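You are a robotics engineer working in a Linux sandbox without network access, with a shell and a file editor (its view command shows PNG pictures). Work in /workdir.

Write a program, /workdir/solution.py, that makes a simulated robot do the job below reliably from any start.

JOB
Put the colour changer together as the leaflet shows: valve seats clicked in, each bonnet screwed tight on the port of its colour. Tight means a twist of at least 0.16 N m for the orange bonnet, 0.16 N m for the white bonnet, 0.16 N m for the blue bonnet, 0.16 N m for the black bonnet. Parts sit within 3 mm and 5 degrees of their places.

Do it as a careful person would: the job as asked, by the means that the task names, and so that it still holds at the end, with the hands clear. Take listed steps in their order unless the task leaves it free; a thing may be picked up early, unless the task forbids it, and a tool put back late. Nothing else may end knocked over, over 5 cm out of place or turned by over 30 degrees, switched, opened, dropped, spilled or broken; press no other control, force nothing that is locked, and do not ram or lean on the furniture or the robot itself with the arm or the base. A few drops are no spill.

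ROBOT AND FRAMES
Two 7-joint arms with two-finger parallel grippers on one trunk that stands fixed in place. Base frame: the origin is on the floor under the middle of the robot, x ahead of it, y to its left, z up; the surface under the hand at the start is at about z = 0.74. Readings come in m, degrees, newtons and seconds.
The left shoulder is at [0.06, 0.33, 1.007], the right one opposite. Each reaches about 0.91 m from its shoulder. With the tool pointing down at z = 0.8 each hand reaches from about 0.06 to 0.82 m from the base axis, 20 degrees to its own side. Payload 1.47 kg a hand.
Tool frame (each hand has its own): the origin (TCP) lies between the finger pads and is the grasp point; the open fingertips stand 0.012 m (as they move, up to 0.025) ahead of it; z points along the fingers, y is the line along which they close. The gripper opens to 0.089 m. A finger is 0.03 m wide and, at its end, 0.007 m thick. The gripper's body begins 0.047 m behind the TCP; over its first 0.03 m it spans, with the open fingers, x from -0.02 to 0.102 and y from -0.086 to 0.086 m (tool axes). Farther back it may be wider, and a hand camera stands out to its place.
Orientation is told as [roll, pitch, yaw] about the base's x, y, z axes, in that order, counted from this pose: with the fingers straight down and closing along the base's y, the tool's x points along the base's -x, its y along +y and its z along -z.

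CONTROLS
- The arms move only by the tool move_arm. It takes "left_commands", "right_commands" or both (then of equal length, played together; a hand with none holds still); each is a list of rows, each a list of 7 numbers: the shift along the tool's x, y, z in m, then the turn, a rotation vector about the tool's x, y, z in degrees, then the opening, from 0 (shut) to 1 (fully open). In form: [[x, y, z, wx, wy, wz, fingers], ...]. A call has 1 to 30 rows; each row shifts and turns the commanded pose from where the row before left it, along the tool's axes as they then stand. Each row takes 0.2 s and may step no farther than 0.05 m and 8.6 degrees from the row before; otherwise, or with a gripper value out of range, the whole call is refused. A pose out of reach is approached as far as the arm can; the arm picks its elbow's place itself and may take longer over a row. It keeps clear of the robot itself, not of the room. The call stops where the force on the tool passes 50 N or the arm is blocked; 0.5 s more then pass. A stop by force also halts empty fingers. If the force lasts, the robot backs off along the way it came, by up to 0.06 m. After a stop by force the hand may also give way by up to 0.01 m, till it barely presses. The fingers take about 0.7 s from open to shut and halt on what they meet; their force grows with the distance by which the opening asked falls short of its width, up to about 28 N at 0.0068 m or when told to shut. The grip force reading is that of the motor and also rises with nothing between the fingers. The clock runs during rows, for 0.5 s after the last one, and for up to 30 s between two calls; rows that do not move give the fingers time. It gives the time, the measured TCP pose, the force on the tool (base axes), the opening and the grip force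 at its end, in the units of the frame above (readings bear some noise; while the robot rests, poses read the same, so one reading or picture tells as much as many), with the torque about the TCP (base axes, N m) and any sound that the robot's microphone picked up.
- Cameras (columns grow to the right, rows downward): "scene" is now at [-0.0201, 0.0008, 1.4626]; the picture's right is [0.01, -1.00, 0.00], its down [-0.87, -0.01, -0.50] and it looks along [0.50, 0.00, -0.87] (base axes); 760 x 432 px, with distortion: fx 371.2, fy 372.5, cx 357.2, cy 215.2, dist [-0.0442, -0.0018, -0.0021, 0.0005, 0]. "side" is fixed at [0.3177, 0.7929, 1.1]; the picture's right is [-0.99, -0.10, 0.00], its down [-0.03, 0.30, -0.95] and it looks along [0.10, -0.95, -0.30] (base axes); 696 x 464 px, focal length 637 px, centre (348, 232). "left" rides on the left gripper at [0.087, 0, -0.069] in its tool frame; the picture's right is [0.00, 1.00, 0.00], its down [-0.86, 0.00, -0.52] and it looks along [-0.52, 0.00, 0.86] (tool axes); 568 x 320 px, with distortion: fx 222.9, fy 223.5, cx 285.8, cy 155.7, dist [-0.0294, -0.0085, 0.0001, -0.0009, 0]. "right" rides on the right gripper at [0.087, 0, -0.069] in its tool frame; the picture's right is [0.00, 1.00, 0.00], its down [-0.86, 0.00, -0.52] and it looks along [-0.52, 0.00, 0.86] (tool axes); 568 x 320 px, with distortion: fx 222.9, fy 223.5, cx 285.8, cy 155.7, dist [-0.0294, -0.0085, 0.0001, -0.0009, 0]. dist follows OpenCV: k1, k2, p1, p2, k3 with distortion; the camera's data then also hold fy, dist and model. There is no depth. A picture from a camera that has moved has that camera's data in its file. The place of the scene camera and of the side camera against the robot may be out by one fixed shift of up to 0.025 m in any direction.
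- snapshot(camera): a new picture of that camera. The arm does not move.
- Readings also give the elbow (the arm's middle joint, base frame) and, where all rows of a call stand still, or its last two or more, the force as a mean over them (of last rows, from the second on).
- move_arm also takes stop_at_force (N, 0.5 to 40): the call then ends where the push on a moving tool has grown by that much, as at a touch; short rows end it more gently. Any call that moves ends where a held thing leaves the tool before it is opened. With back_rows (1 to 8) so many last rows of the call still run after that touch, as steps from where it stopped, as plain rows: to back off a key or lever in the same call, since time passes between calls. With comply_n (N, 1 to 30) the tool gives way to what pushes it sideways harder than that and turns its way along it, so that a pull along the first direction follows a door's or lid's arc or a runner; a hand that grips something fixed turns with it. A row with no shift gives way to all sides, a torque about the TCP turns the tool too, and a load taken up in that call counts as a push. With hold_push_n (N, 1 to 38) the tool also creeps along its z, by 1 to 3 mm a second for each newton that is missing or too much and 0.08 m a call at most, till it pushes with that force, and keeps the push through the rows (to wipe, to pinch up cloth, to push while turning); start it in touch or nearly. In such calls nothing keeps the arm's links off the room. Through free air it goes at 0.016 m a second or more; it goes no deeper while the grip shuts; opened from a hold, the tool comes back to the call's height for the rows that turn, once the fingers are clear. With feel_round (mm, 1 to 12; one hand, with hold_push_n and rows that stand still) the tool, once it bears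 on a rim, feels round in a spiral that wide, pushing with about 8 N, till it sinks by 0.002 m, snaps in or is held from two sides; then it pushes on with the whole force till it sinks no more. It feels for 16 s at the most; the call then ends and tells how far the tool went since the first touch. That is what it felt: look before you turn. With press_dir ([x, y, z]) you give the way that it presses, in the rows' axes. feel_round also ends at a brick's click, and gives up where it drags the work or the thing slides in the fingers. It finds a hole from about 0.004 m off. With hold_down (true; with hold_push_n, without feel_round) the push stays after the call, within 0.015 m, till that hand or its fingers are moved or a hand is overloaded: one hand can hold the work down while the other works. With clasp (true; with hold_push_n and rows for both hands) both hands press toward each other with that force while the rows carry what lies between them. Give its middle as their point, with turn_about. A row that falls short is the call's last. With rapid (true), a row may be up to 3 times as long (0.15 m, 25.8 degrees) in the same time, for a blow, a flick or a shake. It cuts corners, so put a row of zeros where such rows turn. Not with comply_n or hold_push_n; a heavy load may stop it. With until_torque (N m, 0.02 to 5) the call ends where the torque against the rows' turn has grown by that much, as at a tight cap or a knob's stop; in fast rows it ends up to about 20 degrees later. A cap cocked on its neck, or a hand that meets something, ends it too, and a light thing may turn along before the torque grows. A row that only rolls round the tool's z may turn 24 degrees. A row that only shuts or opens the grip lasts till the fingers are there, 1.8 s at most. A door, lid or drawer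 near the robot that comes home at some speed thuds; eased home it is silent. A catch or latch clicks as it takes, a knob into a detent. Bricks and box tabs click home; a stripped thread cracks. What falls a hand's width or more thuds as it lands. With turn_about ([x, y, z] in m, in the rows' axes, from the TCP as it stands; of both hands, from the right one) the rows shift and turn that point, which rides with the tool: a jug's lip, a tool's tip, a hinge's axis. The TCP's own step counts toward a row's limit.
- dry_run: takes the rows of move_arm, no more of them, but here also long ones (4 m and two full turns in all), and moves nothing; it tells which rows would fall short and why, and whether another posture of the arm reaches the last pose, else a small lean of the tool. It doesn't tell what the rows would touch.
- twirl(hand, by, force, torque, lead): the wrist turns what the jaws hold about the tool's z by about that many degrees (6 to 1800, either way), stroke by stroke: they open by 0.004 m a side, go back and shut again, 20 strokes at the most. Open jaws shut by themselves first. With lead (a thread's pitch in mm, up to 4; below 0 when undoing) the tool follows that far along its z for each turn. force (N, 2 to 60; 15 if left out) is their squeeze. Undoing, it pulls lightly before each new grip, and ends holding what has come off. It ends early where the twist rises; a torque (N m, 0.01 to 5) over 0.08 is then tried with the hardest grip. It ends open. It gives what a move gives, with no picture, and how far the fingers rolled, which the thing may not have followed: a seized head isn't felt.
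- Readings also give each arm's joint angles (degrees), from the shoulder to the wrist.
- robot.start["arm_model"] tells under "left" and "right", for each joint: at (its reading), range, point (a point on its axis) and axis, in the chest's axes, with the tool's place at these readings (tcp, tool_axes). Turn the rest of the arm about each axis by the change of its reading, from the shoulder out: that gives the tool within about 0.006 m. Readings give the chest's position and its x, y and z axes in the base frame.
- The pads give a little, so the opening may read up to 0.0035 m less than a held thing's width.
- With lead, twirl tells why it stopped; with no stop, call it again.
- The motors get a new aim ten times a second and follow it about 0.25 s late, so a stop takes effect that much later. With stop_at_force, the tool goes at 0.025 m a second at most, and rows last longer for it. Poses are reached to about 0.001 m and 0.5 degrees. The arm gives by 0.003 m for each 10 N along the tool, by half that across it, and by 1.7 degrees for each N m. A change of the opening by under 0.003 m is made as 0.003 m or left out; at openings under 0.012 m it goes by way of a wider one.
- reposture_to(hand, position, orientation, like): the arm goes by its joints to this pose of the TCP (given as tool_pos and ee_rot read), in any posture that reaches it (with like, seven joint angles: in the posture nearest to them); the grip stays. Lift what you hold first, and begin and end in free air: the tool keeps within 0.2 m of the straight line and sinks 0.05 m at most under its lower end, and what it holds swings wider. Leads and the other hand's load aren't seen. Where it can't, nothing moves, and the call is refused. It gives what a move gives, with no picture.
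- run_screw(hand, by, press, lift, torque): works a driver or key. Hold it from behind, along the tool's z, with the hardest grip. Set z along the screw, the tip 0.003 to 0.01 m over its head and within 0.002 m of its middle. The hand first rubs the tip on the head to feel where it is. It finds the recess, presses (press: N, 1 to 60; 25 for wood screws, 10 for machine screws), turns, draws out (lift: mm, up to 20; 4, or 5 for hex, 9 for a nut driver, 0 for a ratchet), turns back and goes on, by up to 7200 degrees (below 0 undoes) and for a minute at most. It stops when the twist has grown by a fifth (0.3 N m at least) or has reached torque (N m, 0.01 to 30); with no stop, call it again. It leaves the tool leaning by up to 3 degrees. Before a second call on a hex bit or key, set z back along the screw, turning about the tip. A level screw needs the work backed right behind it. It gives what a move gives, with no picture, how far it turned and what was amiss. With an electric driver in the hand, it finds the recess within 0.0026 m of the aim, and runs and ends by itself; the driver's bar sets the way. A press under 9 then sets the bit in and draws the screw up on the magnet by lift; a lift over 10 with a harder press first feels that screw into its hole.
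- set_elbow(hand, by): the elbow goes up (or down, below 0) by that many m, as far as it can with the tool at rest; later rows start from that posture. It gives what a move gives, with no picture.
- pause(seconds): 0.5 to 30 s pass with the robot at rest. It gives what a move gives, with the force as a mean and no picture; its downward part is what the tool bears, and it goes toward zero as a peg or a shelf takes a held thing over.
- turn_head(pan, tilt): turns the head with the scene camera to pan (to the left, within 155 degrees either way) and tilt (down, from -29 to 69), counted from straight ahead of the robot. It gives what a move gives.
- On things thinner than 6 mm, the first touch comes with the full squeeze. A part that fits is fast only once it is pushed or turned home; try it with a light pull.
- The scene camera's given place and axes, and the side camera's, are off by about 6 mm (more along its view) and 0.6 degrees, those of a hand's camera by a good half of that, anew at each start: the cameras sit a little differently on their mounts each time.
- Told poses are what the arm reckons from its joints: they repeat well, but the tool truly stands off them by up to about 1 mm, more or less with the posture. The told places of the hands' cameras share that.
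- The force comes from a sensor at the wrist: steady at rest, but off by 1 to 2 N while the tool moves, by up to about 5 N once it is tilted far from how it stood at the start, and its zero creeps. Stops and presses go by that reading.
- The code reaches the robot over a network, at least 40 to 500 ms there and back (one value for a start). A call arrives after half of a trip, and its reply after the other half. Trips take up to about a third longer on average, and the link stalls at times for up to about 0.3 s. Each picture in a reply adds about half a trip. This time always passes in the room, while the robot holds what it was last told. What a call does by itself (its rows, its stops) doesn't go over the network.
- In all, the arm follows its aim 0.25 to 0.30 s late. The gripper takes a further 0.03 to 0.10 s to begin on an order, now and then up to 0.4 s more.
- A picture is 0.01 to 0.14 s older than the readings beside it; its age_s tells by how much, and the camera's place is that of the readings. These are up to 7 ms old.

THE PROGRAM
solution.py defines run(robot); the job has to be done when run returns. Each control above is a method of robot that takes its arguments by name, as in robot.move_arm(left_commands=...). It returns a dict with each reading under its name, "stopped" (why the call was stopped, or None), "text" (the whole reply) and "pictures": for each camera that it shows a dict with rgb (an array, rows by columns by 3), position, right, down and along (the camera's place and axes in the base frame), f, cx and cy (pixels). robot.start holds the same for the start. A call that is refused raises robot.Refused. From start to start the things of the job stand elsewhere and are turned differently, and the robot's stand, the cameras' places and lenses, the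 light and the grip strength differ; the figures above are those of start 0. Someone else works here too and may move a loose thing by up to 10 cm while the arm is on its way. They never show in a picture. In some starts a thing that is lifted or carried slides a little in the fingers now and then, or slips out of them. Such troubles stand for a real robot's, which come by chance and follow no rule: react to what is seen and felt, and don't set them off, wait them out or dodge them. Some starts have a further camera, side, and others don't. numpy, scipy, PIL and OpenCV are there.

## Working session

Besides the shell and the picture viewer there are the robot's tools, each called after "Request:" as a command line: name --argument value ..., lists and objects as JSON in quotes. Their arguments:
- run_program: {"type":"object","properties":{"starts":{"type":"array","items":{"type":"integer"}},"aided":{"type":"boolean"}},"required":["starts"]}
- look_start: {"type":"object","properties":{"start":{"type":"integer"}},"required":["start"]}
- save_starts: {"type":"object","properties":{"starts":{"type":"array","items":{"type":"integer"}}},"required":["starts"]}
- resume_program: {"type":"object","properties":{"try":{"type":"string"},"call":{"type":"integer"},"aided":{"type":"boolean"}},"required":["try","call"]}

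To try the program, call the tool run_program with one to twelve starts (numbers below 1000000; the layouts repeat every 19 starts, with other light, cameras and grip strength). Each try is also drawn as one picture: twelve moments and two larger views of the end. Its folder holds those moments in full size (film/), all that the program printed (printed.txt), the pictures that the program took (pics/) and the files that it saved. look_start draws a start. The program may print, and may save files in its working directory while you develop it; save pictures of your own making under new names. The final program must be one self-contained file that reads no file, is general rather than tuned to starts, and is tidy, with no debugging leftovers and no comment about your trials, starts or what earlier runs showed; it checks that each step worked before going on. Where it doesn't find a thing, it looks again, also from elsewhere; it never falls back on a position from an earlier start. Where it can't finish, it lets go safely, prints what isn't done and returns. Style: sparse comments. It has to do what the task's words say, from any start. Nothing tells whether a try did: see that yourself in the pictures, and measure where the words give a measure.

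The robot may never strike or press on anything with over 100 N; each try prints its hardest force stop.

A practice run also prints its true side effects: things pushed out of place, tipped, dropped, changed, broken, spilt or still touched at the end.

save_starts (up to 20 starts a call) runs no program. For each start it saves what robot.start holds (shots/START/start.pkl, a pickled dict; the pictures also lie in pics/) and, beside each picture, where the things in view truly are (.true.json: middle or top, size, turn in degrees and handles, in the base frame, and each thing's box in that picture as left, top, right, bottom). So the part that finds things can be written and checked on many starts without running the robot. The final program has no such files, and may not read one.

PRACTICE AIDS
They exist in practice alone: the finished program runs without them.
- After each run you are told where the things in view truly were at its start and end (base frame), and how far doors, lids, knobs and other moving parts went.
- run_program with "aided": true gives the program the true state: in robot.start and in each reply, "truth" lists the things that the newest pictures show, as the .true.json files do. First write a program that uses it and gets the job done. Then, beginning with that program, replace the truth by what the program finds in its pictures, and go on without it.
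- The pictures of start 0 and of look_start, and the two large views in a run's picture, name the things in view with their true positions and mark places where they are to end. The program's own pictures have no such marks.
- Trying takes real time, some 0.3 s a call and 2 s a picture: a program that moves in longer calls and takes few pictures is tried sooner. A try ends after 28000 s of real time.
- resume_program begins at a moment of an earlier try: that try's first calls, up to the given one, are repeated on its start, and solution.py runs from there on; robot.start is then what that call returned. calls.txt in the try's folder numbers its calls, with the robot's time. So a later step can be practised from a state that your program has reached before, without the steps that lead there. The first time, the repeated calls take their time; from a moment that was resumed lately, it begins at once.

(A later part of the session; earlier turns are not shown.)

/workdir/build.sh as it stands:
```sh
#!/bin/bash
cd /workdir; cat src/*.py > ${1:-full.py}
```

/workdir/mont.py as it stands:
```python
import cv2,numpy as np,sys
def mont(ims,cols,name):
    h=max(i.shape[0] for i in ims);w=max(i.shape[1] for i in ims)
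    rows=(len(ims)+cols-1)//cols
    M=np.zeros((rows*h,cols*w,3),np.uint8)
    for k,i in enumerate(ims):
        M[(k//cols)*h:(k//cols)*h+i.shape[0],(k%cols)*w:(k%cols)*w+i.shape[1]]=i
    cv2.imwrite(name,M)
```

```bash
cd /workdir; cat src/70_job.py
```

```text
# ---------------------------------------------------------------- moving about and looking

class Workplace:
    def __init__(self, robot):
        self.robot = robot
        self.arms = [Arm(robot, side) for side in ("left", "right")]
        self.world = World()
        self.planner = Planner(self.world, self.arms)
        self.bench_colours = {}
        self.move = None

    def picture(self, camera):
        picture = self.robot.snapshot(camera=camera)["pictures"][camera]
        colour = bench_colour(picture["rgb"])
        if colour is not None:
            self.bench_colours[camera] = colour
        if camera not in self.bench_colours:
            raise Setback(f"the {camera} camera does not see the bench")
        return View(picture, self.bench_colours[camera])

    def hand_picture(self, arm):
        view = self.picture(arm.side)
        if arm.mount_error is not None:
            view.mount(arm.mount_error)
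            if arm.held is None:
                self.world.paint_backdrop(view)
        for (low, high), side in itertools.product(finger_boxes(arm.width), (1, -1)):
            corners = box_corners(np.subtract(low, [MM, 0.5 * MM, MM]), np.add(high, MM))
            view.cover(view.clear, arm.pose.world(corners * [1, side, 1]), 0)
        return view

    def clearance(self, arm, poses):
        points = hand_points(round(arm.opening if arm.held is None else arm.width, 3))
        if arm.held:
            points = np.concatenate([points, part_points(Part(arm.held.kind, arm.held.centre, arm.held.axis))])
        points = np.concatenate([pose.world(points) for pose in poses])
        room = points[:, 2].min() - TABLE
        if not self.world.leaflet:
            return room - 0.15
        near_ports = np.linalg.norm((points - self.world.manifold.centre)[:, :2], axis=1) < 0.14
        beside = np.abs(self.world.manifold.local(points)[:, 0])
        slide = 0.012 * (arm.held is not None) * (near_ports & (beside < 0.04))
        return min(room, self.world.room(np.concatenate([points, points - np.outer(slide, UP)])).min())

    def route(self, arm, goal):
        """Up and across to over a goal, as low as is clear."""
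        margin = 0.012 if arm.held else 0.022
        for detour in (0, 0.08, 0.16):
            for z in np.arange(min(arm.pose.place[2], goal.place[2]), 1.12, 0.008):
                start, end = arm.pose.at_least(z), goal.at_least(z)
                poses = arm.glide(start, end)
                if detour:
                    middle = poses[len(poses) // 2].shifted(np.array([-detour, 0, 0]))
                    poses = arm.glide(start, middle) + arm.glide(middle, end)
                if self.clearance(arm, [start, end]) > margin and self.clearance(arm, poses) > margin:
                    return [start] + poses
        raise Setback(f"no clear way for the {arm.side} hand")

    def hover(self, arm, goal):
        """Brings a hand to a pose, or as low over it as is clear, with the other hand out of the way."""
        self.park(self.arms[arm is self.arms[0]])
        try:
            self.go(arm, goal)
        except Setback:
            arm.barred += [goal] * (arm.lost is None)
            raise

    def go(self, arm, goal):
        arm.raise_elbow()
        poses = self.route(arm, goal)
        goal = poses[-1]
        if (arm.held or abs(arm.joints[2]) < 35) and arm.can_follow(poses):
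            arm.follow(poses)
            return
        for z in np.arange(0.93, 1.1, 0.04):
            start, end = arm.posture(arm.pose.at_least(z), 0), arm.posture(goal.at_least(z), 0)
            if end is None:
                break
            start = arm.joints if start is None else start
            swing = [arm.forward(start + (end - start) * t)[0] for t in np.linspace(0, 1, 15)]
            if self.clearance(arm, swing) > 0.03:
                arm.lift(max(0.0, z - arm.pose.place[2]))
                try:
                    arm.swing_to(goal.at_least(z), end)
                except self.robot.Refused:
                    break
                arm.follow([goal])
                return
        poses = self.route(arm, goal)
        if not arm.can_follow(poses):
            raise Setback(f"the {arm.side} arm can't get there")
        arm.follow(poses)

    def park(self, arm):
        place = arm.pivots[0] + [0.27, 0.2 * arm.outward, 0.03]
        if np.linalg.norm(arm.pose.place - place) > 0.03:
            roll = np.clip(arm.roll(arm.pose), 60, 300)
            self.go(arm, Pose(place, pointing_down(arm.bearing(place) + roll)))

    def viewpoint(self, arm, target, roll, height, aside):
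        """A clear pose with the fingers down over a target, or aside toward the camera; None if there is none."""
        wanted = target + UP * height - aside * heading(arm.bearing(target) + roll)
        out = (wanted - arm.pivots[0]) * [1, 1, 0]
        reach = np.linalg.norm(out)
        place = wanted + out * (np.clip(reach, 0.22, 0.66) / reach - 1)
        for lift in (0, 0.02, 0.04):
            pose = Pose(place + UP * lift, pointing_down(arm.bearing(place) + roll))
            if (np.linalg.norm(place - wanted) < 0.07 and self.clearance(arm, [pose]) > 0.023
                    and arm.posture(pose) is not None and not arm.has_failed_at(pose)):
                return pose
        return None

    def look(self, arm, target, roll=None, height=0.1, aside=0.0):
        roll = arm.roll(arm.pose) if roll is None else roll
        arm.opening = FULL_OPENING
        if arm.width < FULL_OPENING - 0.01 and self.clearance(arm, [arm.pose]) < 0.01:
            arm.opening = arm.width
            arm.lift(0.06)
            arm.opening = FULL_OPENING
        for other in sorted([np.clip(roll, 25, 335), *range(30, 331, 30)], key=lambda r: abs(r - roll)):
            pose = self.viewpoint(arm, target, other, height, aside)
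            if pose:
                self.hover(arm, pose)
                return self.hand_picture(arm)
        raise Setback(f"the {arm.side} hand can't look there")

    def calibrate(self, arm):
        """Looks at the ports from all sides to learn how the hand's camera is mounted."""
        if arm.mount_error is not None:
            self.world.manifold = arm.manifold
            return
        world, views, sights = self.world, [], []
        target = min((world.manifold.world([0, y, 0]) for y in (-0.03, 0.03)), key=arm.distance)
        first_time = all(a.mount_error is None for a in self.arms)
        rolls = (30, 30, 100, 170, 240, 310)
        for i, roll in enumerate(rolls if arm.outward > 0 else 360 - np.array(rolls)):
            view = self.look(arm, target - heading(0) * 0.07 * (i == 0), roll, 0.11 + 0.07 * (i == 0))
            sight = scan(view, ring_outline, world.manifold, 0.04 if i == 0 else 0.015, (-2, 0, 2), 5.2)
            sight = settle(view, ring_outline, sight, (8, 4, 2), (0.01, 0.01, 0.004, 0.05))
            if sight.score > 0.25:
                views.append(view)
                sights.append(sight)
                if first_time and len(views) == 1:
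                    shift = (sight.centre - world.manifold.centre) * [1, 1, 0]
                    world.shift(shift)
                    target = target + shift
        if len(views) < 3:
            raise Setback(f"the {arm.side} camera does not make out the ports")
        arm.mount_error, arm.manifold = calibrate(views, sights)
        if first_time:
            world.shift(arm.manifold.centre - world.manifold.centre)
        world.manifold = arm.manifold
        self.gauge(arm)

    def touch(self, arm, point, margin=0.0):
        """Lowers the shut fingertips onto a point, and tells how far over it they met something."""
        place = point + UP * fingertip(0)
        rolls = sorted([np.clip(arm.roll(arm.pose), 25, 335), *range(30, 331, 15)],
                       key=lambda r: abs(r - arm.roll(arm.pose)))
        poses = (Pose(place, pointing_down(arm.bearing(place) + roll)) for roll in rolls)
        poses = (p for p in poses if self.planner.room(p.raised(0.004), 0) > margin and arm.posture(p) is not None)
        pose = min(itertools.islice(poses, 6), key=arm.has_failed_at, default=None)
        if pose is None:
            raise Setback(f"the {arm.side} hand has no room to feel there")
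        arm.set_fingers(0)
        self.hover(arm, pose.raised(0.045))
        arm.lower(pose.raised(-6 * MM), 3, 0.014)
        return arm.pose.place[2] - place[2]

    def gauge(self, arm):
        """Touches the bench near the ports to learn how far the arm's told height is off."""
        world = self.world
        for spot in self.planner.spots(world.home(SEAT, "white"), "blue", [arm], 4):
            try:
                error = self.touch(arm, spot, 0.01)
            except Setback:
                continue
            arm.height_error = error * (abs(error) < 4.5 * MM)
            arm.lift(0.05)
            if arm.height_error:
                return

    def survey(self):
        for arm in self.arms:
            self.park(arm)
        world = self.world
        for pan, tilt in ((0, 58), (15, 50), (-15, 50)):
            self.robot.turn_head(pan=pan, tilt=tilt)
            view = self.picture("scene")
            if world.manifold is None:
                seen = find_manifold(view)
            else:
                seen = scan(view, ring_outline, world.manifold, 0.05, (0,), 1.3)
            if seen is not None:
                seen = settle(view, ring_outline, seen, (2, 1.5), (0.02, 0.02, 0.01, 0.05))
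                if world.manifold is None:
                    world.manifold = Fixture(seen.centre * [1, 1, 0] + UP * BLOCK_TOP, seen.yaw)
                view.place = view.place + world.manifold.centre - seen.centre
                world.take_survey(view)
                return view
        raise Setback("the manifold is not to be seen")
```

```bash
cd /workdir; cat src/80_steps.py
```

```text
# ---------------------------------------------------------------- finding and handling parts

class Handler(Workplace):
    def nearest_arm(self, point):
        return min(self.arms, key=lambda arm: abs(arm.distance(point) - 0.42) + 0.15 * (arm.pose.place[2] > 1.0)
                   + (not arm.can_look_at(point)))

    def examine(self, arm, guess):
        """A part's pose from three sides, however it rests; None where it isn't there."""
        world, views = self.world, []
        along = np.degrees(np.arctan2(guess.axis[1], guess.axis[0])) - arm.bearing(guess.centre)
        first = along % 180
        rolls = [first, first + 90, first + 180][::1 if arm.roll(arm.pose) < first + 90 else -1] + [(first + 270) % 360]
        for roll in rolls:
            views.append(self.look(arm, guess.centre, roll, 0.085, 0.03))
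            open_views = [view for view in views if not world.hidden(guess, view.place)]
            if len(open_views) == 3:
                break
        views = open_views if len(open_views) > 1 else views
        world.update(views[-1], guess)
        return world.identify(views, guess)

    def locate(self, arm, part, roll=None):
        """Makes sure of a part's pose with a hand's camera, and tells whether it is there."""
        self.calibrate(arm)
        seen = None
        if part.tilt < 10 and not part.doubtful:
            view = self.look(arm, part.centre, roll)
            self.world.update(view, part)
            seen = self.world.track(view, part)
            seen = seen and right_way_round(seen, [view])
        if seen is None or (seen.score < GOOD_MATCH and not part.sunk_to):
            seen = self.examine(arm, part)
        if seen is None:
            self.world.forget(part, phantom=True)
            return False
        part.centre, part.axis, part.sunk_to, part.doubtful = seen.centre, seen.axis, seen.sunk_to, False
        return True

    def confirm(self, guess):
        guess.doubtful = not guess.sunk_to
        try:
            return self.locate(self.nearest_arm(guess.centre), guess)
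        except Setback:
            self.world.forget(guess, phantom=True)
            return False

    def look_for(self, kind, place, roll=None):
        """Looks round a place for a part, and tells whether it was found."""
        arm = self.nearest_arm(place)
        try:
            self.calibrate(arm)
            view = self.look(arm, place * [1, 1, 0] + UP * TABLE, roll, 0.15)
        except Setback:
            return False
        for guess in sorted(self.world.detect(view, {kind: 3}, 0.2), key=lambda p: -p.merit):
            if np.linalg.norm(guess.centre - view.place) < 0.42:
                self.world.loose.append(guess)
                if self.confirm(guess):
                    return True
        return False

    def find(self, kind):
        """Searches where a part was last, then from the head, then all over the bench."""
        world = self.world
        last = world.last_seen.get(kind)
        duds = [(k, place) for k, place in world.misses
                if sum(k is other and np.linalg.norm(place - p) < 0.012 for other, p in world.misses) > 1]
        for rolls, ruled_out in (((120, 300), duds), ((210, 30), [])):
            world.phantoms = ruled_out
            if last is not None and any(self.look_for(kind, last, roll) for roll in rolls):
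                return
            known = list(world.loose)
            self.survey()
            if any(self.confirm(p) for p in list(world.loose) if p.kind is kind and p not in known):
                return
            cells = np.concatenate([world.bare_cells, [world.manifold.port(port) for port in PORTS]])
            middle = world.manifold.centre if last is None else last
            cells = cells[np.argsort(np.linalg.norm(cells - middle, axis=1))]
            while len(cells):
                if self.look_for(kind, cells[0], rolls[0]):
                    return
                cells = cells[np.linalg.norm(cells - cells[0], axis=1) > 0.14]
        raise GiveUp(f"a {kind.name} is nowhere to be seen")

    def prepare(self, kind, port):
        """The next move toward fitting a part, checked from close by with the hand that is to make it."""
        world, checked, confirmed = self.world, None, []
        for _ in range(14):
            for other in (kind, *KINDS):
                while world.unfound(other) > 0:
                    self.find(other)
            parts = sorted((p for p in world.loose if p.kind is kind), key=lambda p: (
                not checked or p is not checked[1], np.linalg.norm(p.centre - world.manifold.port(port))))
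            move = next(filter(None, (self.planner.plan(part, port) for part in parts)), None)
            if move is None and checked:
                move = self.planner.fetch(parts[0], port) or self.planner.make_room(parts[0], port)
            arm, part = (move.arm, move.part) if move else (self.nearest_arm(parts[0].centre), parts[0])
            unsure = [p for p in world.loose if p.doubtful and p is not part and p not in confirmed
                      and np.linalg.norm(p.centre - part.centre) < 0.08]
            if checked != (arm, part):
                try:
                    checked = (arm, part) if self.locate(arm, part, move and arm.roll(move.take)) else None
                except Setback:
                    arm.barred += [move.take] if move else []
                    raise
            elif unsure:
                confirmed.append(unsure[0])
                self.confirm(unsure[0])
            elif move:
                return move
            else:
                part.bumped = ()
                world.doubt(part)
                for arm in self.arms:
                    arm.barred = []
                break
        raise Setback(f"there is no way to take the {kind.name}")

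    def pick(self, move):
        arm, part = move.arm, move.part
        arm.opening = move.opening
        self.hover(arm, move.take)
        if arm.lower(move.take, 5):
            part.bumped += (move.take,)
            for other in self.world.loose:
                if np.linalg.norm(other.centre - part.centre) < 0.06:
                    self.world.doubt(other)
            raise Setback(f"the fingers met something on their way down to the {part.kind.name}")
        arm.settle_at(move.take, 0.8 * MM)
        arm.set_fingers(0)
        width, grip = arm.width, move.grip
        self.world.forget(part)
        if not (2 * MM if grip.rough else grip.width - 4 * MM) < width < grip.width + 2 * MM:
            self.world.misses += [(part.kind, part.centre)] * (width < 2 * MM)
            arm.set_fingers(move.opening)
            raise Setback(f"the fingers shut to {width / MM:.0f} mm instead of on the {part.kind.name}")
        arm.held = replace(grip, width=width) if grip.rough else grip
        arm.lift(0.035 if part.sunk_to else 0.015, 0.01)

    def check_grip(self, arm):
        """Takes over the held part's place in the fingers; a slide must show against a second background too."""
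        grip, pose, views = arm.held, arm.pose, []
        expected = grip.part(pose)
        for rise in (0, 0.035):
            if rise:
                arm.lift(rise)
            views.append(self.hand_picture(arm))
            views[-1].shadowed = grip.kind is not SPRING
            views[-1].place, views[-1].axes = views[0].place, views[0].axes
            seen = fit_in_hand(expected, views, pose.axes)
            shift = seen.centre - expected.centre
            if np.linalg.norm(shift) < 3.5 * MM:
                break
        centre = expected.centre + shift * (0.5 + 0.5 * ramp(np.linalg.norm(shift), 3 * MM, 6 * MM))
        arm.held = replace(grip, centre=(centre - pose.place) @ pose.axes, axis=seen.axis @ pose.axes)

    def let_go(self, arm):
        arm.set_fingers(arm.held.width + 7 * MM)
        arm.lift(0.05, 0.015)

    def set_down(self, arm, put, drop=0.0):
        grip = arm.held
        self.hover(arm, put)
        for force in (3, 4):
            touched = arm.lower(put.raised(0 if drop else -4 * MM), force, 0.011)
            if not touched or arm.pose.place[2] < put.place[2] + 6 * MM:
                break
        else:
            arm.lift(0.03)
            raise Setback(f"something is in the way of the {grip.kind.name}")
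        self.let_go(arm)
        self.world.loose.append(replace(grip.part(put.raised(-drop)), doubtful=grip.rough))

    def shift_part(self, move):
        """Carries out a move to another place on the bench."""
        arm, put = move.arm, move.put
        self.move = move
        self.pick(move)
        if not move.grip.rough:
            self.check_grip(arm)
            put = arm.held.pose(move.grip.part(put), put.axes[:, 1])
        self.set_down(arm, put, move.short)

    def recover(self, move):
        """Leaves both hands empty and clear of the work."""
        for arm in self.arms:
            if arm.held:
                try:
                    self.set_down(arm, move.take)
                    self.world.loose[-1].sunk_to = move.part.sunk_to
                    self.world.doubt(self.world.loose[-1])
                except Setback:
                    arm.set_fingers(move.opening)
            elif arm.opening < arm.width - 3 * MM:
                arm.set_fingers(arm.width + 7 * MM)
            clear = arm.pose.place[2] + 0.05
            for _ in range(2):
                if arm.pose.place[2] < min(clear - 0.01, 0.95):
                    arm.lift(clear - arm.pose.place[2])
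            if arm.lost:
                self.world.last_seen[arm.lost.kind], arm.lost = arm.lost.centre, None


# ---------------------------------------------------------------- the job

STEPS = ([(kind, port) for kind in (SEAT, NEEDLE, SPRING) for port in ("orange", "white", "blue")]
         + [(STRAINER, "black")] + [(kind, port) for port, kind in BONNETS.items()])
THREAD_PITCH = 1.5 * MM
THREAD_LENGTH = 5 * MM
CLICK_FORCE = 37
TIGHT = 0.225       # N m, with a margin over the 0.16 that is asked for


class Job(Handler):
    def __init__(self, robot):
        super().__init__(robot)
        self.unclicked = {port for kind, port in STEPS if kind is SEAT}
        self.done = set()
        self.checked = None     # the port whose contents were felt since the last setback

    def listen(self, arm, port):
        """Notes whether a port's seat was last heard to click in or to pop out."""
        if arm.clicks:
            (self.unclicked.add if arm.clicks[-1] == "pop" else self.unclicked.discard)(port)
        arm.clicks = []

    def enter(self, move, port):
        """Brings the held part into or over its port, and tells its height over home."""
        arm, kind = move.arm, move.grip.kind
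        home, entry, inside = self.world.home(kind, port), entry_height(kind), release_height(kind) + 1.5 * MM
        in_front = self.world.manifold.axes @ [-0.075, 0, 0]
        self.hover(arm, move.put.shifted(in_front + UP * (arm.pose.place[2] - move.put.place[2])))
        arm.clicks = []
        for _ in range(3 if kind in MOUTHS else 1):
            self.check_grip(arm)
            goal = arm.held.pose(home, move.put.axes[:, 1])
            self.hover(arm, goal.raised(entry))
            self.feel_way_in(arm, goal, inside, entry, move.short)
            self.listen(arm, port)
            off = arm.pose.place - goal.place
            if kind not in MOUTHS and port in self.unclicked:
                arm.lift(0.075)
                raise Setback(f"the seat of the {port} port popped out")
            if -5 * MM < off[2] < (inside if kind in MOUTHS else 0.028) and np.linalg.norm(off[:2]) < 6.5 * MM:
                return off[2]
            arm.lift(entry + 0.025 if kind in MOUTHS else 0.075 - off[2])
        raise Setback(f"the {kind.name} does not go into the {port} port")

    def feel_way_in(self, arm, goal, inside, entry, short):
        """Lowers the held part, and searches while it rests on a rim: by pecks where rubbing would lever the seat."""
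        pecks, end = arm.held.kind is SPRING, short or -6 * MM
        way = np.degrees(np.arctan2(*np.cross(goal.axes[:, 1], UP)[1::-1]))
        asides = [0 * UP] + [heading(way + turn) * 3 * MM for turn in (0, 180, 60, 120, 240, 300) if pecks]
        for i, aside in enumerate(asides):
            if i:
                arm.lift(4 * MM)
            arm.lower(goal.shifted(aside).raised(end), 4, entry + 6 * MM - end)
            if arm.pose.place[2] - goal.place[2] < inside:
                return
        for _ in range(0 if pecks else 2):
            before = arm.pose.place - goal.place
            if before[2] < inside or before[2] > 0.04 or np.linalg.norm(before[:2]) > 5 * MM:
                break
            arm.press(8, arm.still(10), feel_round=5)
            if arm.pose.place[2] - goal.place[2] > before[2] - 1.5 * MM:
                break

    def fell_in(self, kind):
        """Feels whether a part that was lost over a port has stayed on it."""
        world = self.world
        last = world.last_seen.get(kind)
        for port in PORTS if last is not None and world.unfound(kind) > 0 else ():
            due = [k for k, p in STEPS if p == port and k not in world.fitted[port]]
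            if (due[:1] == [kind] and np.linalg.norm((last - world.manifold.port(port))[:2]) < 0.045
                    and self.feel_top(self.fitter(kind, port), kind, port) > -3 * MM):
                world.fitted[port].append(kind)
                return True
        return False

    def fitter(self, kind, port):
        arm = min(self.planner.fitters(kind, port) or self.arms, key=lambda a: a.pose.place[2])
        self.calibrate(arm)
        return arm

    def feel_top(self, arm, kind, port, force=0):
        """How far a part's top stands over its fitted height, after a push with the shut fingertips."""
        height = self.touch(arm, self.world.home(kind, port).at(kind.half / MM))
        if force and height > -3 * MM:
            before = arm.pose.place[2]
            arm.bear_down(force if height < 8 * MM else 8)
            height += arm.pose.place[2] - before
        self.listen(arm, port)
        arm.lift(0.03)
        return height

    def settle_part(self, kind, port):
        """Feels whether a part is home, presses on it while it or its seat isn't, and tells its height."""
        arm, allowed = self.fitter(kind, port), 2 * MM if kind in MOUTHS else THREAD_LENGTH + 2.5 * MM
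        for force in (0, 8, 8):
            height = self.feel_top(arm, kind, port, CLICK_FORCE if port in self.unclicked else force)
            if height < -3 * MM or (height < allowed and port not in self.unclicked):
                break
        if -3 * MM < height < allowed:
            self.unclicked.discard(port)
        return height

    def grasp_bonnet(self, arm, kind, port, height, roll):
        """Takes a bonnet on its thread afresh, with the wrist rolled for a stroke."""
        home = self.world.home(kind, port)
        place = home.centre + UP * (height + grips(kind)[0].centre[2])
        goal = Pose(place, pointing_down(arm.bearing(place) + roll))
        arm.set_fingers(0.046)
        if np.linalg.norm(arm.pose.place - place) < 8 * MM:
            arm.follow(arm.glide(arm.pose, goal))
            arm.raise_elbow()
        else:
            self.hover(arm, goal)
            if arm.lower(goal, 5):
                raise Setback(f"the fingers met something on their way down to the {kind.name}")
        arm.settle_at(goal)
        arm.set_fingers(0)
        if abs(arm.width - 2 * kind.radius) > 4 * MM:
            self.unfit(kind, port, "is not between the fingers")

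    def turn_bonnet(self, arm, kind, port, height, degrees):
        """Turns a bonnet stroke by stroke till it binds, and tells how far it went."""
        turned, sense = 0.0, np.sign(degrees)
        while turned < abs(degrees):
            left = float(np.clip(height - sense * THREAD_PITCH * turned / 360, 0, THREAD_LENGTH))
            self.grasp_bonnet(arm, kind, port, left, 180 + 145 * sense)
            start = arm.roll(arm.pose)
            steps = [10] * 29 if left > 2.4 * MM or sense < 0 else [10] * 14 + [5] * 30 if left > 1.6 * MM else [5] * 58
            rows = [[0, 0, sense * step * THREAD_PITCH / 360, 0, 0, sense * step, 0] for step in steps]
            reply = arm.send(rows, until_torque=0.08 if sense > 0 else 0.5)
            turned += abs(start - arm.roll(arm.pose))
            if reply["stopped"]:
                break
        arm.set_fingers(0.046)
        arm.lift(0.05, 0.015)
        return turned

    def tighten(self, arm, kind, port):
        """Turns in small steps till the wrist feels the twist at rest, and tells whether it did."""
        self.grasp_bonnet(arm, kind, port, 0, 300)
        arm.send(arm.still(3))
        zero = arm.twist
        for _ in range(40):
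            step = 3 if arm.twist - zero < TIGHT - 0.03 else 2
            arm.send([[0, 0, 0, 0, 0, step, 0]] + arm.still(3))
            if arm.twist - zero > TIGHT:
                break
        twist = arm.twist - zero
        arm.set_fingers(0.046)
        arm.lift(0.05, 0.015)
        return twist > TIGHT - 0.035

    def screw_on(self, arm, kind, port, height):
        for _ in range(4):
            turned = self.turn_bonnet(arm, kind, port, height, 360 * (height / THREAD_PITCH + 1))
            height = self.feel_top(arm, kind, port)
            if not -3 * MM < height < 9 * MM:
                break
            if height < 2 * MM and self.tighten(arm, kind, port):
                return height
            if height >= 2 * MM:
                self.turn_bonnet(arm, kind, port, height, -min(turned, 720) - 90)
                height = self.feel_top(arm, kind, port, 8)
            height = max(height, 0.0)
        else:
            raise Setback(f"the {kind.name} does not screw down tight")
        return height

    def unfit(self, kind, port, reason, height=0.0):
        """Counts a part as loose again, and lifts it off the port where it stands too high."""
        part = self.world.home(kind, port)
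        self.world.fitted[port].remove(kind)
        self.done.discard((kind, port))
        if kind is SEAT:
            self.unclicked.add(port)
        self.world.last_seen[kind] = part.centre + self.world.manifold.axes @ [-0.05, 0, 0]
        if height > 0:
            part.sunk_to, part.centre = NECK_TOP, part.centre + UP * height
            move = self.planner.fetch(part, port, 0.012)
            if move:
                self.shift_part(move)
        raise Setback(f"the {kind.name} {reason}")

    def expect_home(self, kind, port, height):
        if abs(height) > 2.5 * MM:
            self.unfit(kind, port, f"is felt {height / MM:.0f} mm off its height", height)

    def advance(self, kind, port):
        """Makes the next move toward fitting a part, and tells whether the part is now home."""
        fitted = self.world.fitted[port]
        self.move = None
        if self.fell_in(kind):
            return False
        if kind in fitted:
            height = self.settle_part(kind, port)
        else:
            if fitted and (port in self.unclicked or (kind not in MOUTHS and self.checked != port)):
                self.expect_home(fitted[-1], port, self.settle_part(fitted[-1], port))
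                self.checked = port
            move = self.prepare(kind, port)
            if not move.into_port:
                self.shift_part(move)
                return False
            self.move = move
            self.pick(move)
            height = self.enter(move, port)
            fitted.append(kind)
            if kind in MOUTHS or height > THREAD_LENGTH + 3.5 * MM:
                self.let_go(move.arm)
                height = self.settle_part(kind, port)
        if kind not in MOUTHS and -3 * MM < height < 0.01:
            height = self.screw_on(self.move.arm if self.move else self.fitter(kind, port), kind, port, height)
        self.expect_home(kind, port, height)
        return True

    def assemble(self):
        moves = collections.Counter()
        while len(self.done) < len(STEPS):
            kind, port = step = next(step for step in STEPS if step not in self.done)
            moves[step] += 1
            if moves[step] > 16:
                raise GiveUp(f"the {kind.name} could not be fitted")
            try:
                if self.advance(kind, port):
                    self.done.add(step)
            except Setback as trouble:
                print(f"Setback with the {kind.name} for the {port} port: {trouble}")
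                self.checked = None
                self.recover(self.move)

    def withdraw(self):
        for action in (lambda: self.recover(self.move), *(functools.partial(self.park, arm) for arm in self.arms)):
            try:
                action()
            except (Setback, self.robot.Refused) as trouble:
                print(f"While clearing the hands: {trouble}")


def run(robot):
    job = Job(robot)
    try:
        job.survey()
        job.assemble()
        print("The colour changer is put together.")
    except (GiveUp, Setback, robot.Refused) as trouble:
        left = [f"{kind.name} ({port} port)" for kind, port in STEPS if (kind, port) not in job.done]
        print(f"Stopped: {trouble}. Not done: {', '.join(left)}")
    job.withdraw()
```

```bash
cd /workdir; cat src/40_arm.py; cat dev.py; cat t8.py
```

```text
# ---------------------------------------------------------------- the arms

FULL_OPENING = 0.089
SIDEWAYS_GIVE = 0.45 * MM       # for each newton
DOWN = np.diag([-1.0, 1.0, -1.0])


class Setback(Exception):
    """A step did not go as planned; the work has to be looked at again."""


class GiveUp(Exception):
    """The job can't be finished."""


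def fingertip(width):
    """How far the fingertips stand ahead of the TCP."""
    return np.interp(width, [0, 0.009, 0.027, 0.045, 0.054, 0.071, 0.089],
                     [0.0243, 0.025, 0.025, 0.0236, 0.022, 0.0184, 0.0122])


def finger_boxes(width):
    tip, y = fingertip(width), width / 2
    return [((-0.015, y, tip - 0.018), (0.015, y + 0.007, tip)),
            ((-0.015, y, tip - 0.052), (0.015, y + 0.013, tip - 0.016)),
            ((-0.019, y, tip - 0.085), (0.019, y + 0.04, tip - 0.055))]


@functools.lru_cache(maxsize=None)
def hand_points(width):
    """Points on the surface of the fingers, the gripper, its camera and the wrist, in the tool's frame."""
    def skin(low, high, pitch):
        grid = np.array(list(itertools.product(*(np.linspace(a, b, int(np.ceil((b - a) / pitch)) + 1)
                                                 for a, b in zip(low, high)))))
        return grid[(np.isclose(grid, low) | np.isclose(grid, high)).any(1)]

    finger = np.concatenate([skin(*box, pitch) for box, pitch in zip(finger_boxes(width), (0.009, 0.015, 0.02))])
    wrist = [circle(10) * 0.05 + UP * z for z in np.arange(-0.3, -0.15, 0.035)]
    return np.concatenate([finger, finger * [1, -1, 1], *wrist,
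                           skin((-0.037, -0.055, -0.15), (0.037, 0.055, -0.078), 0.028),
                           skin((-0.02, -0.022, -0.092), (0.102, 0.022, -0.047), 0.016)])


@dataclass
class Pose:
    place: np.ndarray
    axes: np.ndarray

    def shifted(self, shift):
        return Pose(self.place + shift, self.axes)

    def raised(self, height):
        return self.shifted(UP * height)

    def at_least(self, z):
        return self.raised(max(0.0, z - self.place[2]))

    def world(self, points):
        return points @ self.axes.T + self.place

    def split(self):
        """The axes as a lean from straight down (a rotation vector) after a yaw in degrees."""
        lean = np.cross(-UP, self.axes[:, 2])
        lean = unit(lean) * np.arctan2(np.linalg.norm(lean), -self.axes[2, 2])
        upright = spin(-lean) @ self.axes @ DOWN
        return lean, np.degrees(np.arctan2(upright[1, 0], upright[0, 0]))


def pointing_down(yaw, lean=np.zeros(3)):
    return spin(lean) @ spin(UP * np.radians(yaw)) @ DOWN


def rows_along(start, poses, opening, step=0.04):
    rows = []
    for pose in poses:
        turn = Rotation.from_matrix(start.axes.T @ pose.axes).as_rotvec()
        shift = pose.place - start.place
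        count = int(max(1, np.ceil(np.linalg.norm(shift) / step), np.ceil(np.degrees(np.linalg.norm(turn)) / 8.3)))
        for i in range(count):
            axes = start.axes @ spin(turn * i / count)
            rows.append([*(shift @ axes / count), *np.degrees(turn / count), opening / FULL_OPENING])
        start = pose
    return np.array(rows).tolist()


class Arm:
    def __init__(self, robot, side):
        self.robot, self.side = robot, side
        self.outward = 1 if side == "left" else -1
        model, chest = robot.start["arm_model"][side], np.array(robot.start["chest position"])
        axes = np.array(robot.start["chest axes"], float)
        self.zero, self.limits = np.array(model["at"]), np.array(model["range"])
        self.pivots, self.hinges = np.array(model["point"]) @ axes + chest, unit(np.array(model["axis"]) @ axes)
        self.tool = Pose(np.array(model["tcp"]) @ axes + chest,
                         Rotation.from_matrix((np.array(model["tool_axes"]) @ axes).T).as_matrix())
        self.opening = FULL_OPENING
        self.mount_error = self.manifold = None
        self.height_error = 0.0
        self.barred = []        # poses that it failed to reach
        self.held = self.lost = None
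        self.clicks = []
        self.read(robot.start)

    def read(self, reply):
        self.pose = Pose(reply[self.side + "_tool_pos"] - UP * self.height_error,
                         Rotation.from_euler("xyz", reply[self.side + "_ee_rot"], degrees=True).as_matrix() @ DOWN)
        self.width = reply[self.side + "_gripper_width"]
        self.joints = np.array(reply[self.side + "_joint angles"], float)
        self.force = np.array(reply[self.side + "_ft_force"], float)
        self.twist = reply[self.side + "_wrist_torque"][2]
        self.clicks += re.findall("snap|pop", str(reply.get("heard")))
        return reply

    def forward(self, joints):
        """The tool's pose, and each joint's point and axis."""
        axes, shift, pivots, hinges = np.eye(3), np.zeros(3), np.empty((7, 3)), np.empty((7, 3))
        for i, angle in enumerate(np.radians(joints - self.zero)):
            pivots[i], hinges[i] = axes @ self.pivots[i] + shift, axes @ self.hinges[i]
            axes = axes @ spin(self.hinges[i] * angle)
            shift = pivots[i] - axes @ self.pivots[i]
        return Pose(axes @ self.tool.place + shift, axes @ self.tool.axes), pivots, hinges

    def distance(self, point):
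        return np.linalg.norm((point - self.pivots[0])[:2])

    def can_look_at(self, point):
        return 0.19 < self.distance(point) < 0.71

    def bearing(self, point):
        return np.degrees(np.arctan2(*(point - self.pivots[0])[1::-1]))

    def off_other_arm(self, points):
        return np.linalg.norm((points - self.pivots[0] * [1, -1, 1])[:, :2], axis=1).min()

    def roll(self, pose):
        """The wrist's roll, from 0 to 360 between its end stops."""
        return (pose.split()[1] - self.bearing(pose.place)) % 360

    def posture(self, pose, margin=12):
        """Joint angles with the elbow up for a pose, or None where it lies too near a limit."""
        sense = self.hinges[0, 2]
        joints = np.array([sense * self.bearing(pose.place), 0, 0, 120, 0, 60, sense * (180 - self.roll(pose))])
        for _ in range(40):
            now, pivots, hinges = self.forward(joints)
            error = np.r_[pose.place - now.place, 0.3 * cv2.Rodrigues(pose.axes @ now.axes.T)[0][:, 0]]
            if np.linalg.norm(error) < 0.2 * MM:
                inside = (joints > self.limits[:, 0] + margin) & (joints < self.limits[:, 1] - margin)
                clear = pivots[4, 2] > TABLE + 0.085 and pivots[4, 0] > 0.14 and self.off_other_arm(pivots[3:]) > 0.16
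                return joints if inside.all() and joints[3] > 15 + margin and clear else None
            J = np.vstack([np.cross(hinges, now.place - pivots).T, 0.3 * hinges.T])
            J[:, 2] = 0
            change = np.degrees(J.T @ np.linalg.solve(J @ J.T + 1e-5 * np.eye(6), error))
            joints = joints + change / max(1, np.abs(change).max() / 20)
        return None

    def has_failed_at(self, pose):
        return any(np.linalg.norm((pose.place - p.place)[:2]) < 0.03 and angle_between(pose.axes, p.axes) < 25
                   for p in self.barred)

    def glide(self, start, end):
        """Poses on the straight line between two, rolling the way that the wrist's stops allow."""
        leans, rolls = np.array([start.split()[0], end.split()[0]]), np.array([self.roll(start), self.roll(end)])
        count = int(max(np.linalg.norm(end.place - start.place) / 0.04, abs(rolls[1] - rolls[0]) / 7.5,
                        np.degrees(np.linalg.norm(leans[1] - leans[0])) / 7.5)) + 1
        poses = []
        for t in np.arange(1, count + 1) / count:
            mix = np.array([1 - t, t])
            place = mix @ [start.place, end.place]
            poses.append(Pose(place, pointing_down(mix @ rolls + self.bearing(place), mix @ leans)))
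        return poses

    def send(self, rows, **options):
        for i in range(0, len(rows), 30):
            reply = self.read(self.robot.move_arm(**{self.side + "_commands": rows[i:i + 30]}, **options))
            if reply["stopped"]:
                break
        self.check_held(reply)
        return reply

    def check_held(self, reply):
        if self.held and (self.width < self.held.width - 6 * MM or "left the tool" in (reply["stopped"] or "")):
            self.lost, self.held = self.held.part(self.pose), None
            raise Setback(f"the {self.lost.kind.name} slipped out of the {self.side} hand")

    def raise_elbow(self):
        """Rows let the elbow drift aside, toward the joints' stops."""
        if abs(self.joints[2]) > 20:
            self.check_held(self.read(self.robot.set_elbow(hand=self.side, by=0.3)))

    def can_follow(self, poses):
        rows = rows_along(self.pose, poses, self.opening)
        if len(rows) > 30:
            rows = []
            start = self.pose
            for pose in poses[(len(poses) - 1) % (len(poses) // 30 + 1)::len(poses) // 30 + 1]:
                turn = Rotation.from_matrix(start.axes.T @ pose.axes).as_rotvec(degrees=True)
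                rows.append([*((pose.place - start.place) @ start.axes), *turn, self.opening / FULL_OPENING])
                start = pose
        return f"{self.side} hand would fall short" not in self.robot.dry_run(
            **{self.side + "_commands": np.array(rows).tolist()})

    def follow(self, poses, step=0.04):
        reply = self.send(rows_along(self.pose, poses, self.opening, step))
        if (reply["stopped"] or np.linalg.norm(self.pose.place - poses[-1].place) > 8 * MM
                or angle_between(self.pose.axes, poses[-1].axes) > 4):
            raise Setback(f"the {self.side} hand did not get there: {reply['stopped'] or 'out of reach'}")

    def settle_at(self, pose, within=0.4 * MM):
        for _ in range(3):
            if np.linalg.norm(self.pose.place - pose.place) < within and angle_between(self.pose.axes, pose.axes) < 0.5:
                break
            self.follow([pose], 0.02)

    def swing_to(self, pose, joints):
        reply = self.read(self.robot.reposture_to(
            hand=self.side, position=pose.raised(self.height_error).place.tolist(), like=joints.tolist(),
            orientation=Rotation.from_matrix(pose.axes @ DOWN).as_euler("xyz", degrees=True).tolist()))
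        self.check_held(reply)

    def lower(self, goal, force, gently=0.0):
        """Goes down to a pose, the last stretch gently, and tells whether a touch stopped it."""
        self.settle_at(goal.at_least(self.pose.place[2]))
        near = goal.raised(min(gently, max(0.0, self.pose.place[2] - goal.place[2])))
        rows = rows_along(self.pose, [near], self.opening, 0.005) + rows_along(near, [goal], self.opening, 0.0015)
        return bool(self.send(rows, stop_at_force=force)["stopped"])

    def lift(self, height, step=0.03):
        self.send(rows_along(self.pose, [self.pose.raised(height)], self.opening, step))

    def still(self, count):
        return [[0, 0, 0, 0, 0, 0, self.opening / FULL_OPENING]] * count

    def press(self, force, rows, **options):
        return self.send(rows, hold_push_n=force, press_dir=(-self.pose.axes[2]).tolist(), **options)

    def bear_down(self, force):
        """Presses harder by steps till something clicks, and offsets the sideways push that comes with it."""
        start, unloaded, heard = self.pose.place, self.force, len(self.clicks)
        offset, push = np.zeros(3), 0.0

        def step(to, wanted):
            rows = [[*((wanted - offset) @ self.pose.axes / 4), 0, 0, 0, 0]] * 4
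            if self.press(to, rows + self.still(3))["stopped"]:
                raise Setback(f"the {self.side} hand was stopped while pressing")
            return to, wanted

        while push < force and len(self.clicks) == heard:
            needed = (offset + start - self.pose.place + SIDEWAYS_GIVE * (self.force - unloaded)) * [1, 1, 0]
            more = min(push + 6, force)
            push, offset = step(more, needed * more / max(push, 1))
        while push > 3:
            less = max(push - 12, 2)
            push, offset = step(less, offset * less / push)

    def set_fingers(self, opening):
        self.opening, self.held = min(opening, FULL_OPENING), None
        self.send(self.still(1))
import os,pickle,glob,json,time
os.system('/workdir/build.sh')
from full import *
from mont import mont
np.set_printoptions(precision=4,suppress=True,linewidth=200)
BY={k.name:k for k in KINDS}
def tpart(t):
    k=BY[t['name']]; c=np.array(t['centre'],float)
    ax=UP.copy() if t['tilt']<20 else -heading(t['yaw'])
    return Part(k,c,ax)
def data(s): return pickle.load(open(f'/workdir/runs/014_start{s}/data.pkl','rb'))
def mkview(pic):
    return View(pic,bench_colour(pic['rgb']))
COL={ANY:(255,0,255),HOLE:(0,0,255),WHITE:(0,255,0),BLACK:(255,255,0),STEEL:(255,128,0),ORANGE:(0,255,0),BLUE:(0,255,0),YELLOW:(255,0,0),BENCH:(0,255,0)}
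def crop(v,centre,outs,half=0.035,size=256,text=''):
    uv=v.pixels(centre); k=size/2/(half/v.pixel_size(centre))
    A=np.array([[k,0,size/2-k*uv[0]],[0,k,size/2-k*uv[1]]])
    im=cv2.warpAffine(v.rgb[...,::-1].copy(),A,(size,size),flags=cv2.INTER_CUBIC)
    for o in outs:
        for p,c,d in zip(v.pixels(o.points),o.inner,o.outer):
            q=A@[*p,1]; cv2.circle(im,(int(round(q[0])),int(round(q[1]))),1,COL.get(HOLE if d==HOLE else c,(0,0,255)),-1)
    cv2.putText(im,text,(2,12),0,.42,(0,0,255)); return im
RUNS=['016_start0']+[f'017_start{s}' for s in (2,3,5,8,11,14)]
def drops(r): return pickle.load(open(f'/workdir/runs/{r}/data.pkl','rb'))
def hview(d):
    v=mkview(d['pic'])
    if d.get('err') is not None: v.mount(d['err'])
    if 'w' in d:
        for (low, high), side in itertools.product(finger_boxes(d['w']), (1, -1)):
            corners = box_corners(np.subtract(low, [MM, 0.5 * MM, MM]), np.add(high, MM))
            v.cover(v.clear, Pose(d['p'],d['R']).world(corners * [1, side, 1]), 0)
    return v
def world_of(D):
    v=mkview(D[0]['pic']); W=World(); m=find_manifold(v); m=settle(v,ring_outline,m,(2,1.5),(.02,.02,.02,.05))
    tm=np.array([min((.488,.538,.588,.638),key=lambda a:abs(a-m.centre[0])),min((-.04,.01,.06,.11),key=lambda a:abs(a-m.centre[1])),BLOCK_TOP])
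    if any(d.get('err') is not None for d in D):
        d=[d for d in D if d['tag']=='cal'][1]; q=scan(mkview(d['pic']),ring_outline,m,.04,(0,),5.2).centre; tm[1]=min((-.04,.01,.06,.11),key=lambda a:abs(a-q[1]))
    sh=tm-m.centre; v.place=v.place+sh; W.manifold=Fixture(tm,0.); W.take_survey(v); return W,v,sh
def judge(v,found,T,tag,ims,stat,far=.3,tol=.008):
    if not T: return
    TT=[t for t in T if t['name'] in BY]; used=set()
    for t in TT:
        c=np.array(t['centre']); k=BY[t['name']]
        m=[p for p in found if p.kind is k and np.linalg.norm(p.centre-c)<tol]
        if m:
            p=m[0]; used.add(id(p)); tl=min(p.tilt,180-p.tilt)-min(t['tilt'],180-t['tilt']) if k is SPRING or 'bonn' in k.name else p.tilt-t['tilt']
            if abs(tl)<25: stat.setdefault(k.name.split()[-1]+' ok',[]).append(p.score); continue
            why='pose'
        else:
            pts=part_points(Part(k,c,UP),.008)
            if np.linalg.norm(c-v.place)>far or lookup(v.clear,v.pixels(pts)).min()<.5: continue
            why='miss'
        stat.setdefault(k.name.split()[-1]+' '+why,[]).append(0)
        near=[p for p in found if np.linalg.norm(p.centre-c)<.03]
        ims.append(crop(v,c,[v.outline_of(p) for p in near],.04,150,f'{tag} {why} {k.name.split()[-1][:3]}{t["tilt"]}'))
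    for p in found:
        if id(p) not in used and np.linalg.norm(p.centre-v.place)<far and not any(t['name']==p.kind.name and np.linalg.norm(p.centre-t['centre'])<.03 for t in TT):
            stat.setdefault(p.kind.name.split()[-1]+' false',[]).append(p.score)
            ims.append(crop(v,p.centre,[v.outline_of(p)],.04,150,f'{tag} F {p.kind.name.split()[-1][:3]}{p.score:.2f}'))
def report(stat):
    for k in sorted(stat): print(k,len(stat[k]),np.percentile(stat[k],[0,10,50,90]).round(2) if max(stat[k]) else '')
def rdata(r):
    D=pickle.load(open(glob.glob(f'/workdir/runs/{r}*/data.pkl')[0],'rb'))
    return D
def dview(d):
    d=dict(d); d['pic']=dict(d['pic'],rgb=cv2.imdecode(d['pic']['rgb'],1)); return hview(d)
def dworld(d):
    w=pickle.loads(d['world']); W=World(); f=lambda x: x and Fixture(*x)
    W.manifold,W.leaflet,W.stand,W.bench_edge=f(w['manifold']),f(w['leaflet']),f(w['stand']),w['edge']
    W.loose=[Part(BY[n],c,a,0,s) for n,c,a,s in w['loose']]; W.fitted={k:[BY[n] for n in v] for k,v in w['fitted'].items()}; return W
from dev import *
from tr import start,truth
import sys
class FR:
    def __init__(s,S): s.start=S
def mkworld(s):
    S=start(s); v=mkview(S['pictures']['scene']); T=truth(s)
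    W=World(); m=find_manifold(v); m=settle(v,ring_outline,m,(2,1.5),(.02,.02,.02,.05))
    tm=np.array([min((.488,.538,.588,.638),key=lambda a:abs(a-m.centre[0])),min((-.04,.01,.06,.11),key=lambda a:abs(a-m.centre[1])),BLOCK_TOP])
    v.place=v.place+tm-m.centre; W.manifold=Fixture(tm,0.); W.take_survey(v)
    st=[t for t in T if t['name']=='needle stand']
    if st: W.stand=Fixture(np.array([*st[0]['centre'][:2],STAND_TOP]),np.radians(st[0]['yaw']+90))
    W.loose=[]; return W
def load(s):
    try: C=pickle.load(open('worlds.pkl','rb'))
    except Exception: C={}
    if s not in C: C[s]=mkworld(s).__dict__; pickle.dump(C,open('worlds.pkl','wb'))
    W=World(); W.__dict__.update(C[s]); W.loose=[tpart(t) for t in truth(s) if t['name'] in BY]
    arms=[Arm(FR(start(s)),side) for side in ('left','right')]
    return W,arms
STEPS_=[(k,p) for k in (SEAT,NEEDLE,SPRING) for p in ('orange','white','blue')]+[(STRAINER,'black')]+[(k,p) for p,k in BONNETS.items()]
if __name__=='__main__':
  for s in map(int,sys.argv[1:]):
    W,arms=load(s); P=Planner(W,arms); out=[]; t0=time.time(); worst=0
    for kind,port in STEPS_:
        txt=''
        for it in range(5):
            t1=time.time()
            c=sorted([p for p in W.loose if p.kind is kind],key=lambda p:np.linalg.norm(p.centre-W.manifold.port(port)))
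            if not c: txt+='?'; W.fitted[port].append(kind); break
            p=c[0]; m=P.plan(p,port); worst=max(worst,time.time()-t1)
            if m is None: txt+='X'; W.loose.remove(p); W.fitted[port].append(kind); print('  fail',kind.name,port,p.centre,p.axis); break
            txt+=f'{m.arm.side[0]}{m.grip.slant}{"L"*bool(m.grip.lengthwise)}({m.cost:.0f})'
            m.arm.pose=m.put; m.arm.mount_error=np.zeros(6); W.loose.remove(p)
            if m.into_port: W.fitted[port].append(kind); break
            q=m.grip.part(m.put); q.centre[2]=TABLE+(kind.half if q.tilt<20 else kind.radius); W.loose.append(q)
        out.append(txt)
    print(s,W.manifold.centre[:2],' '.join(out),f'{time.time()-t0:.0f}s worst {worst:.1f}')
```

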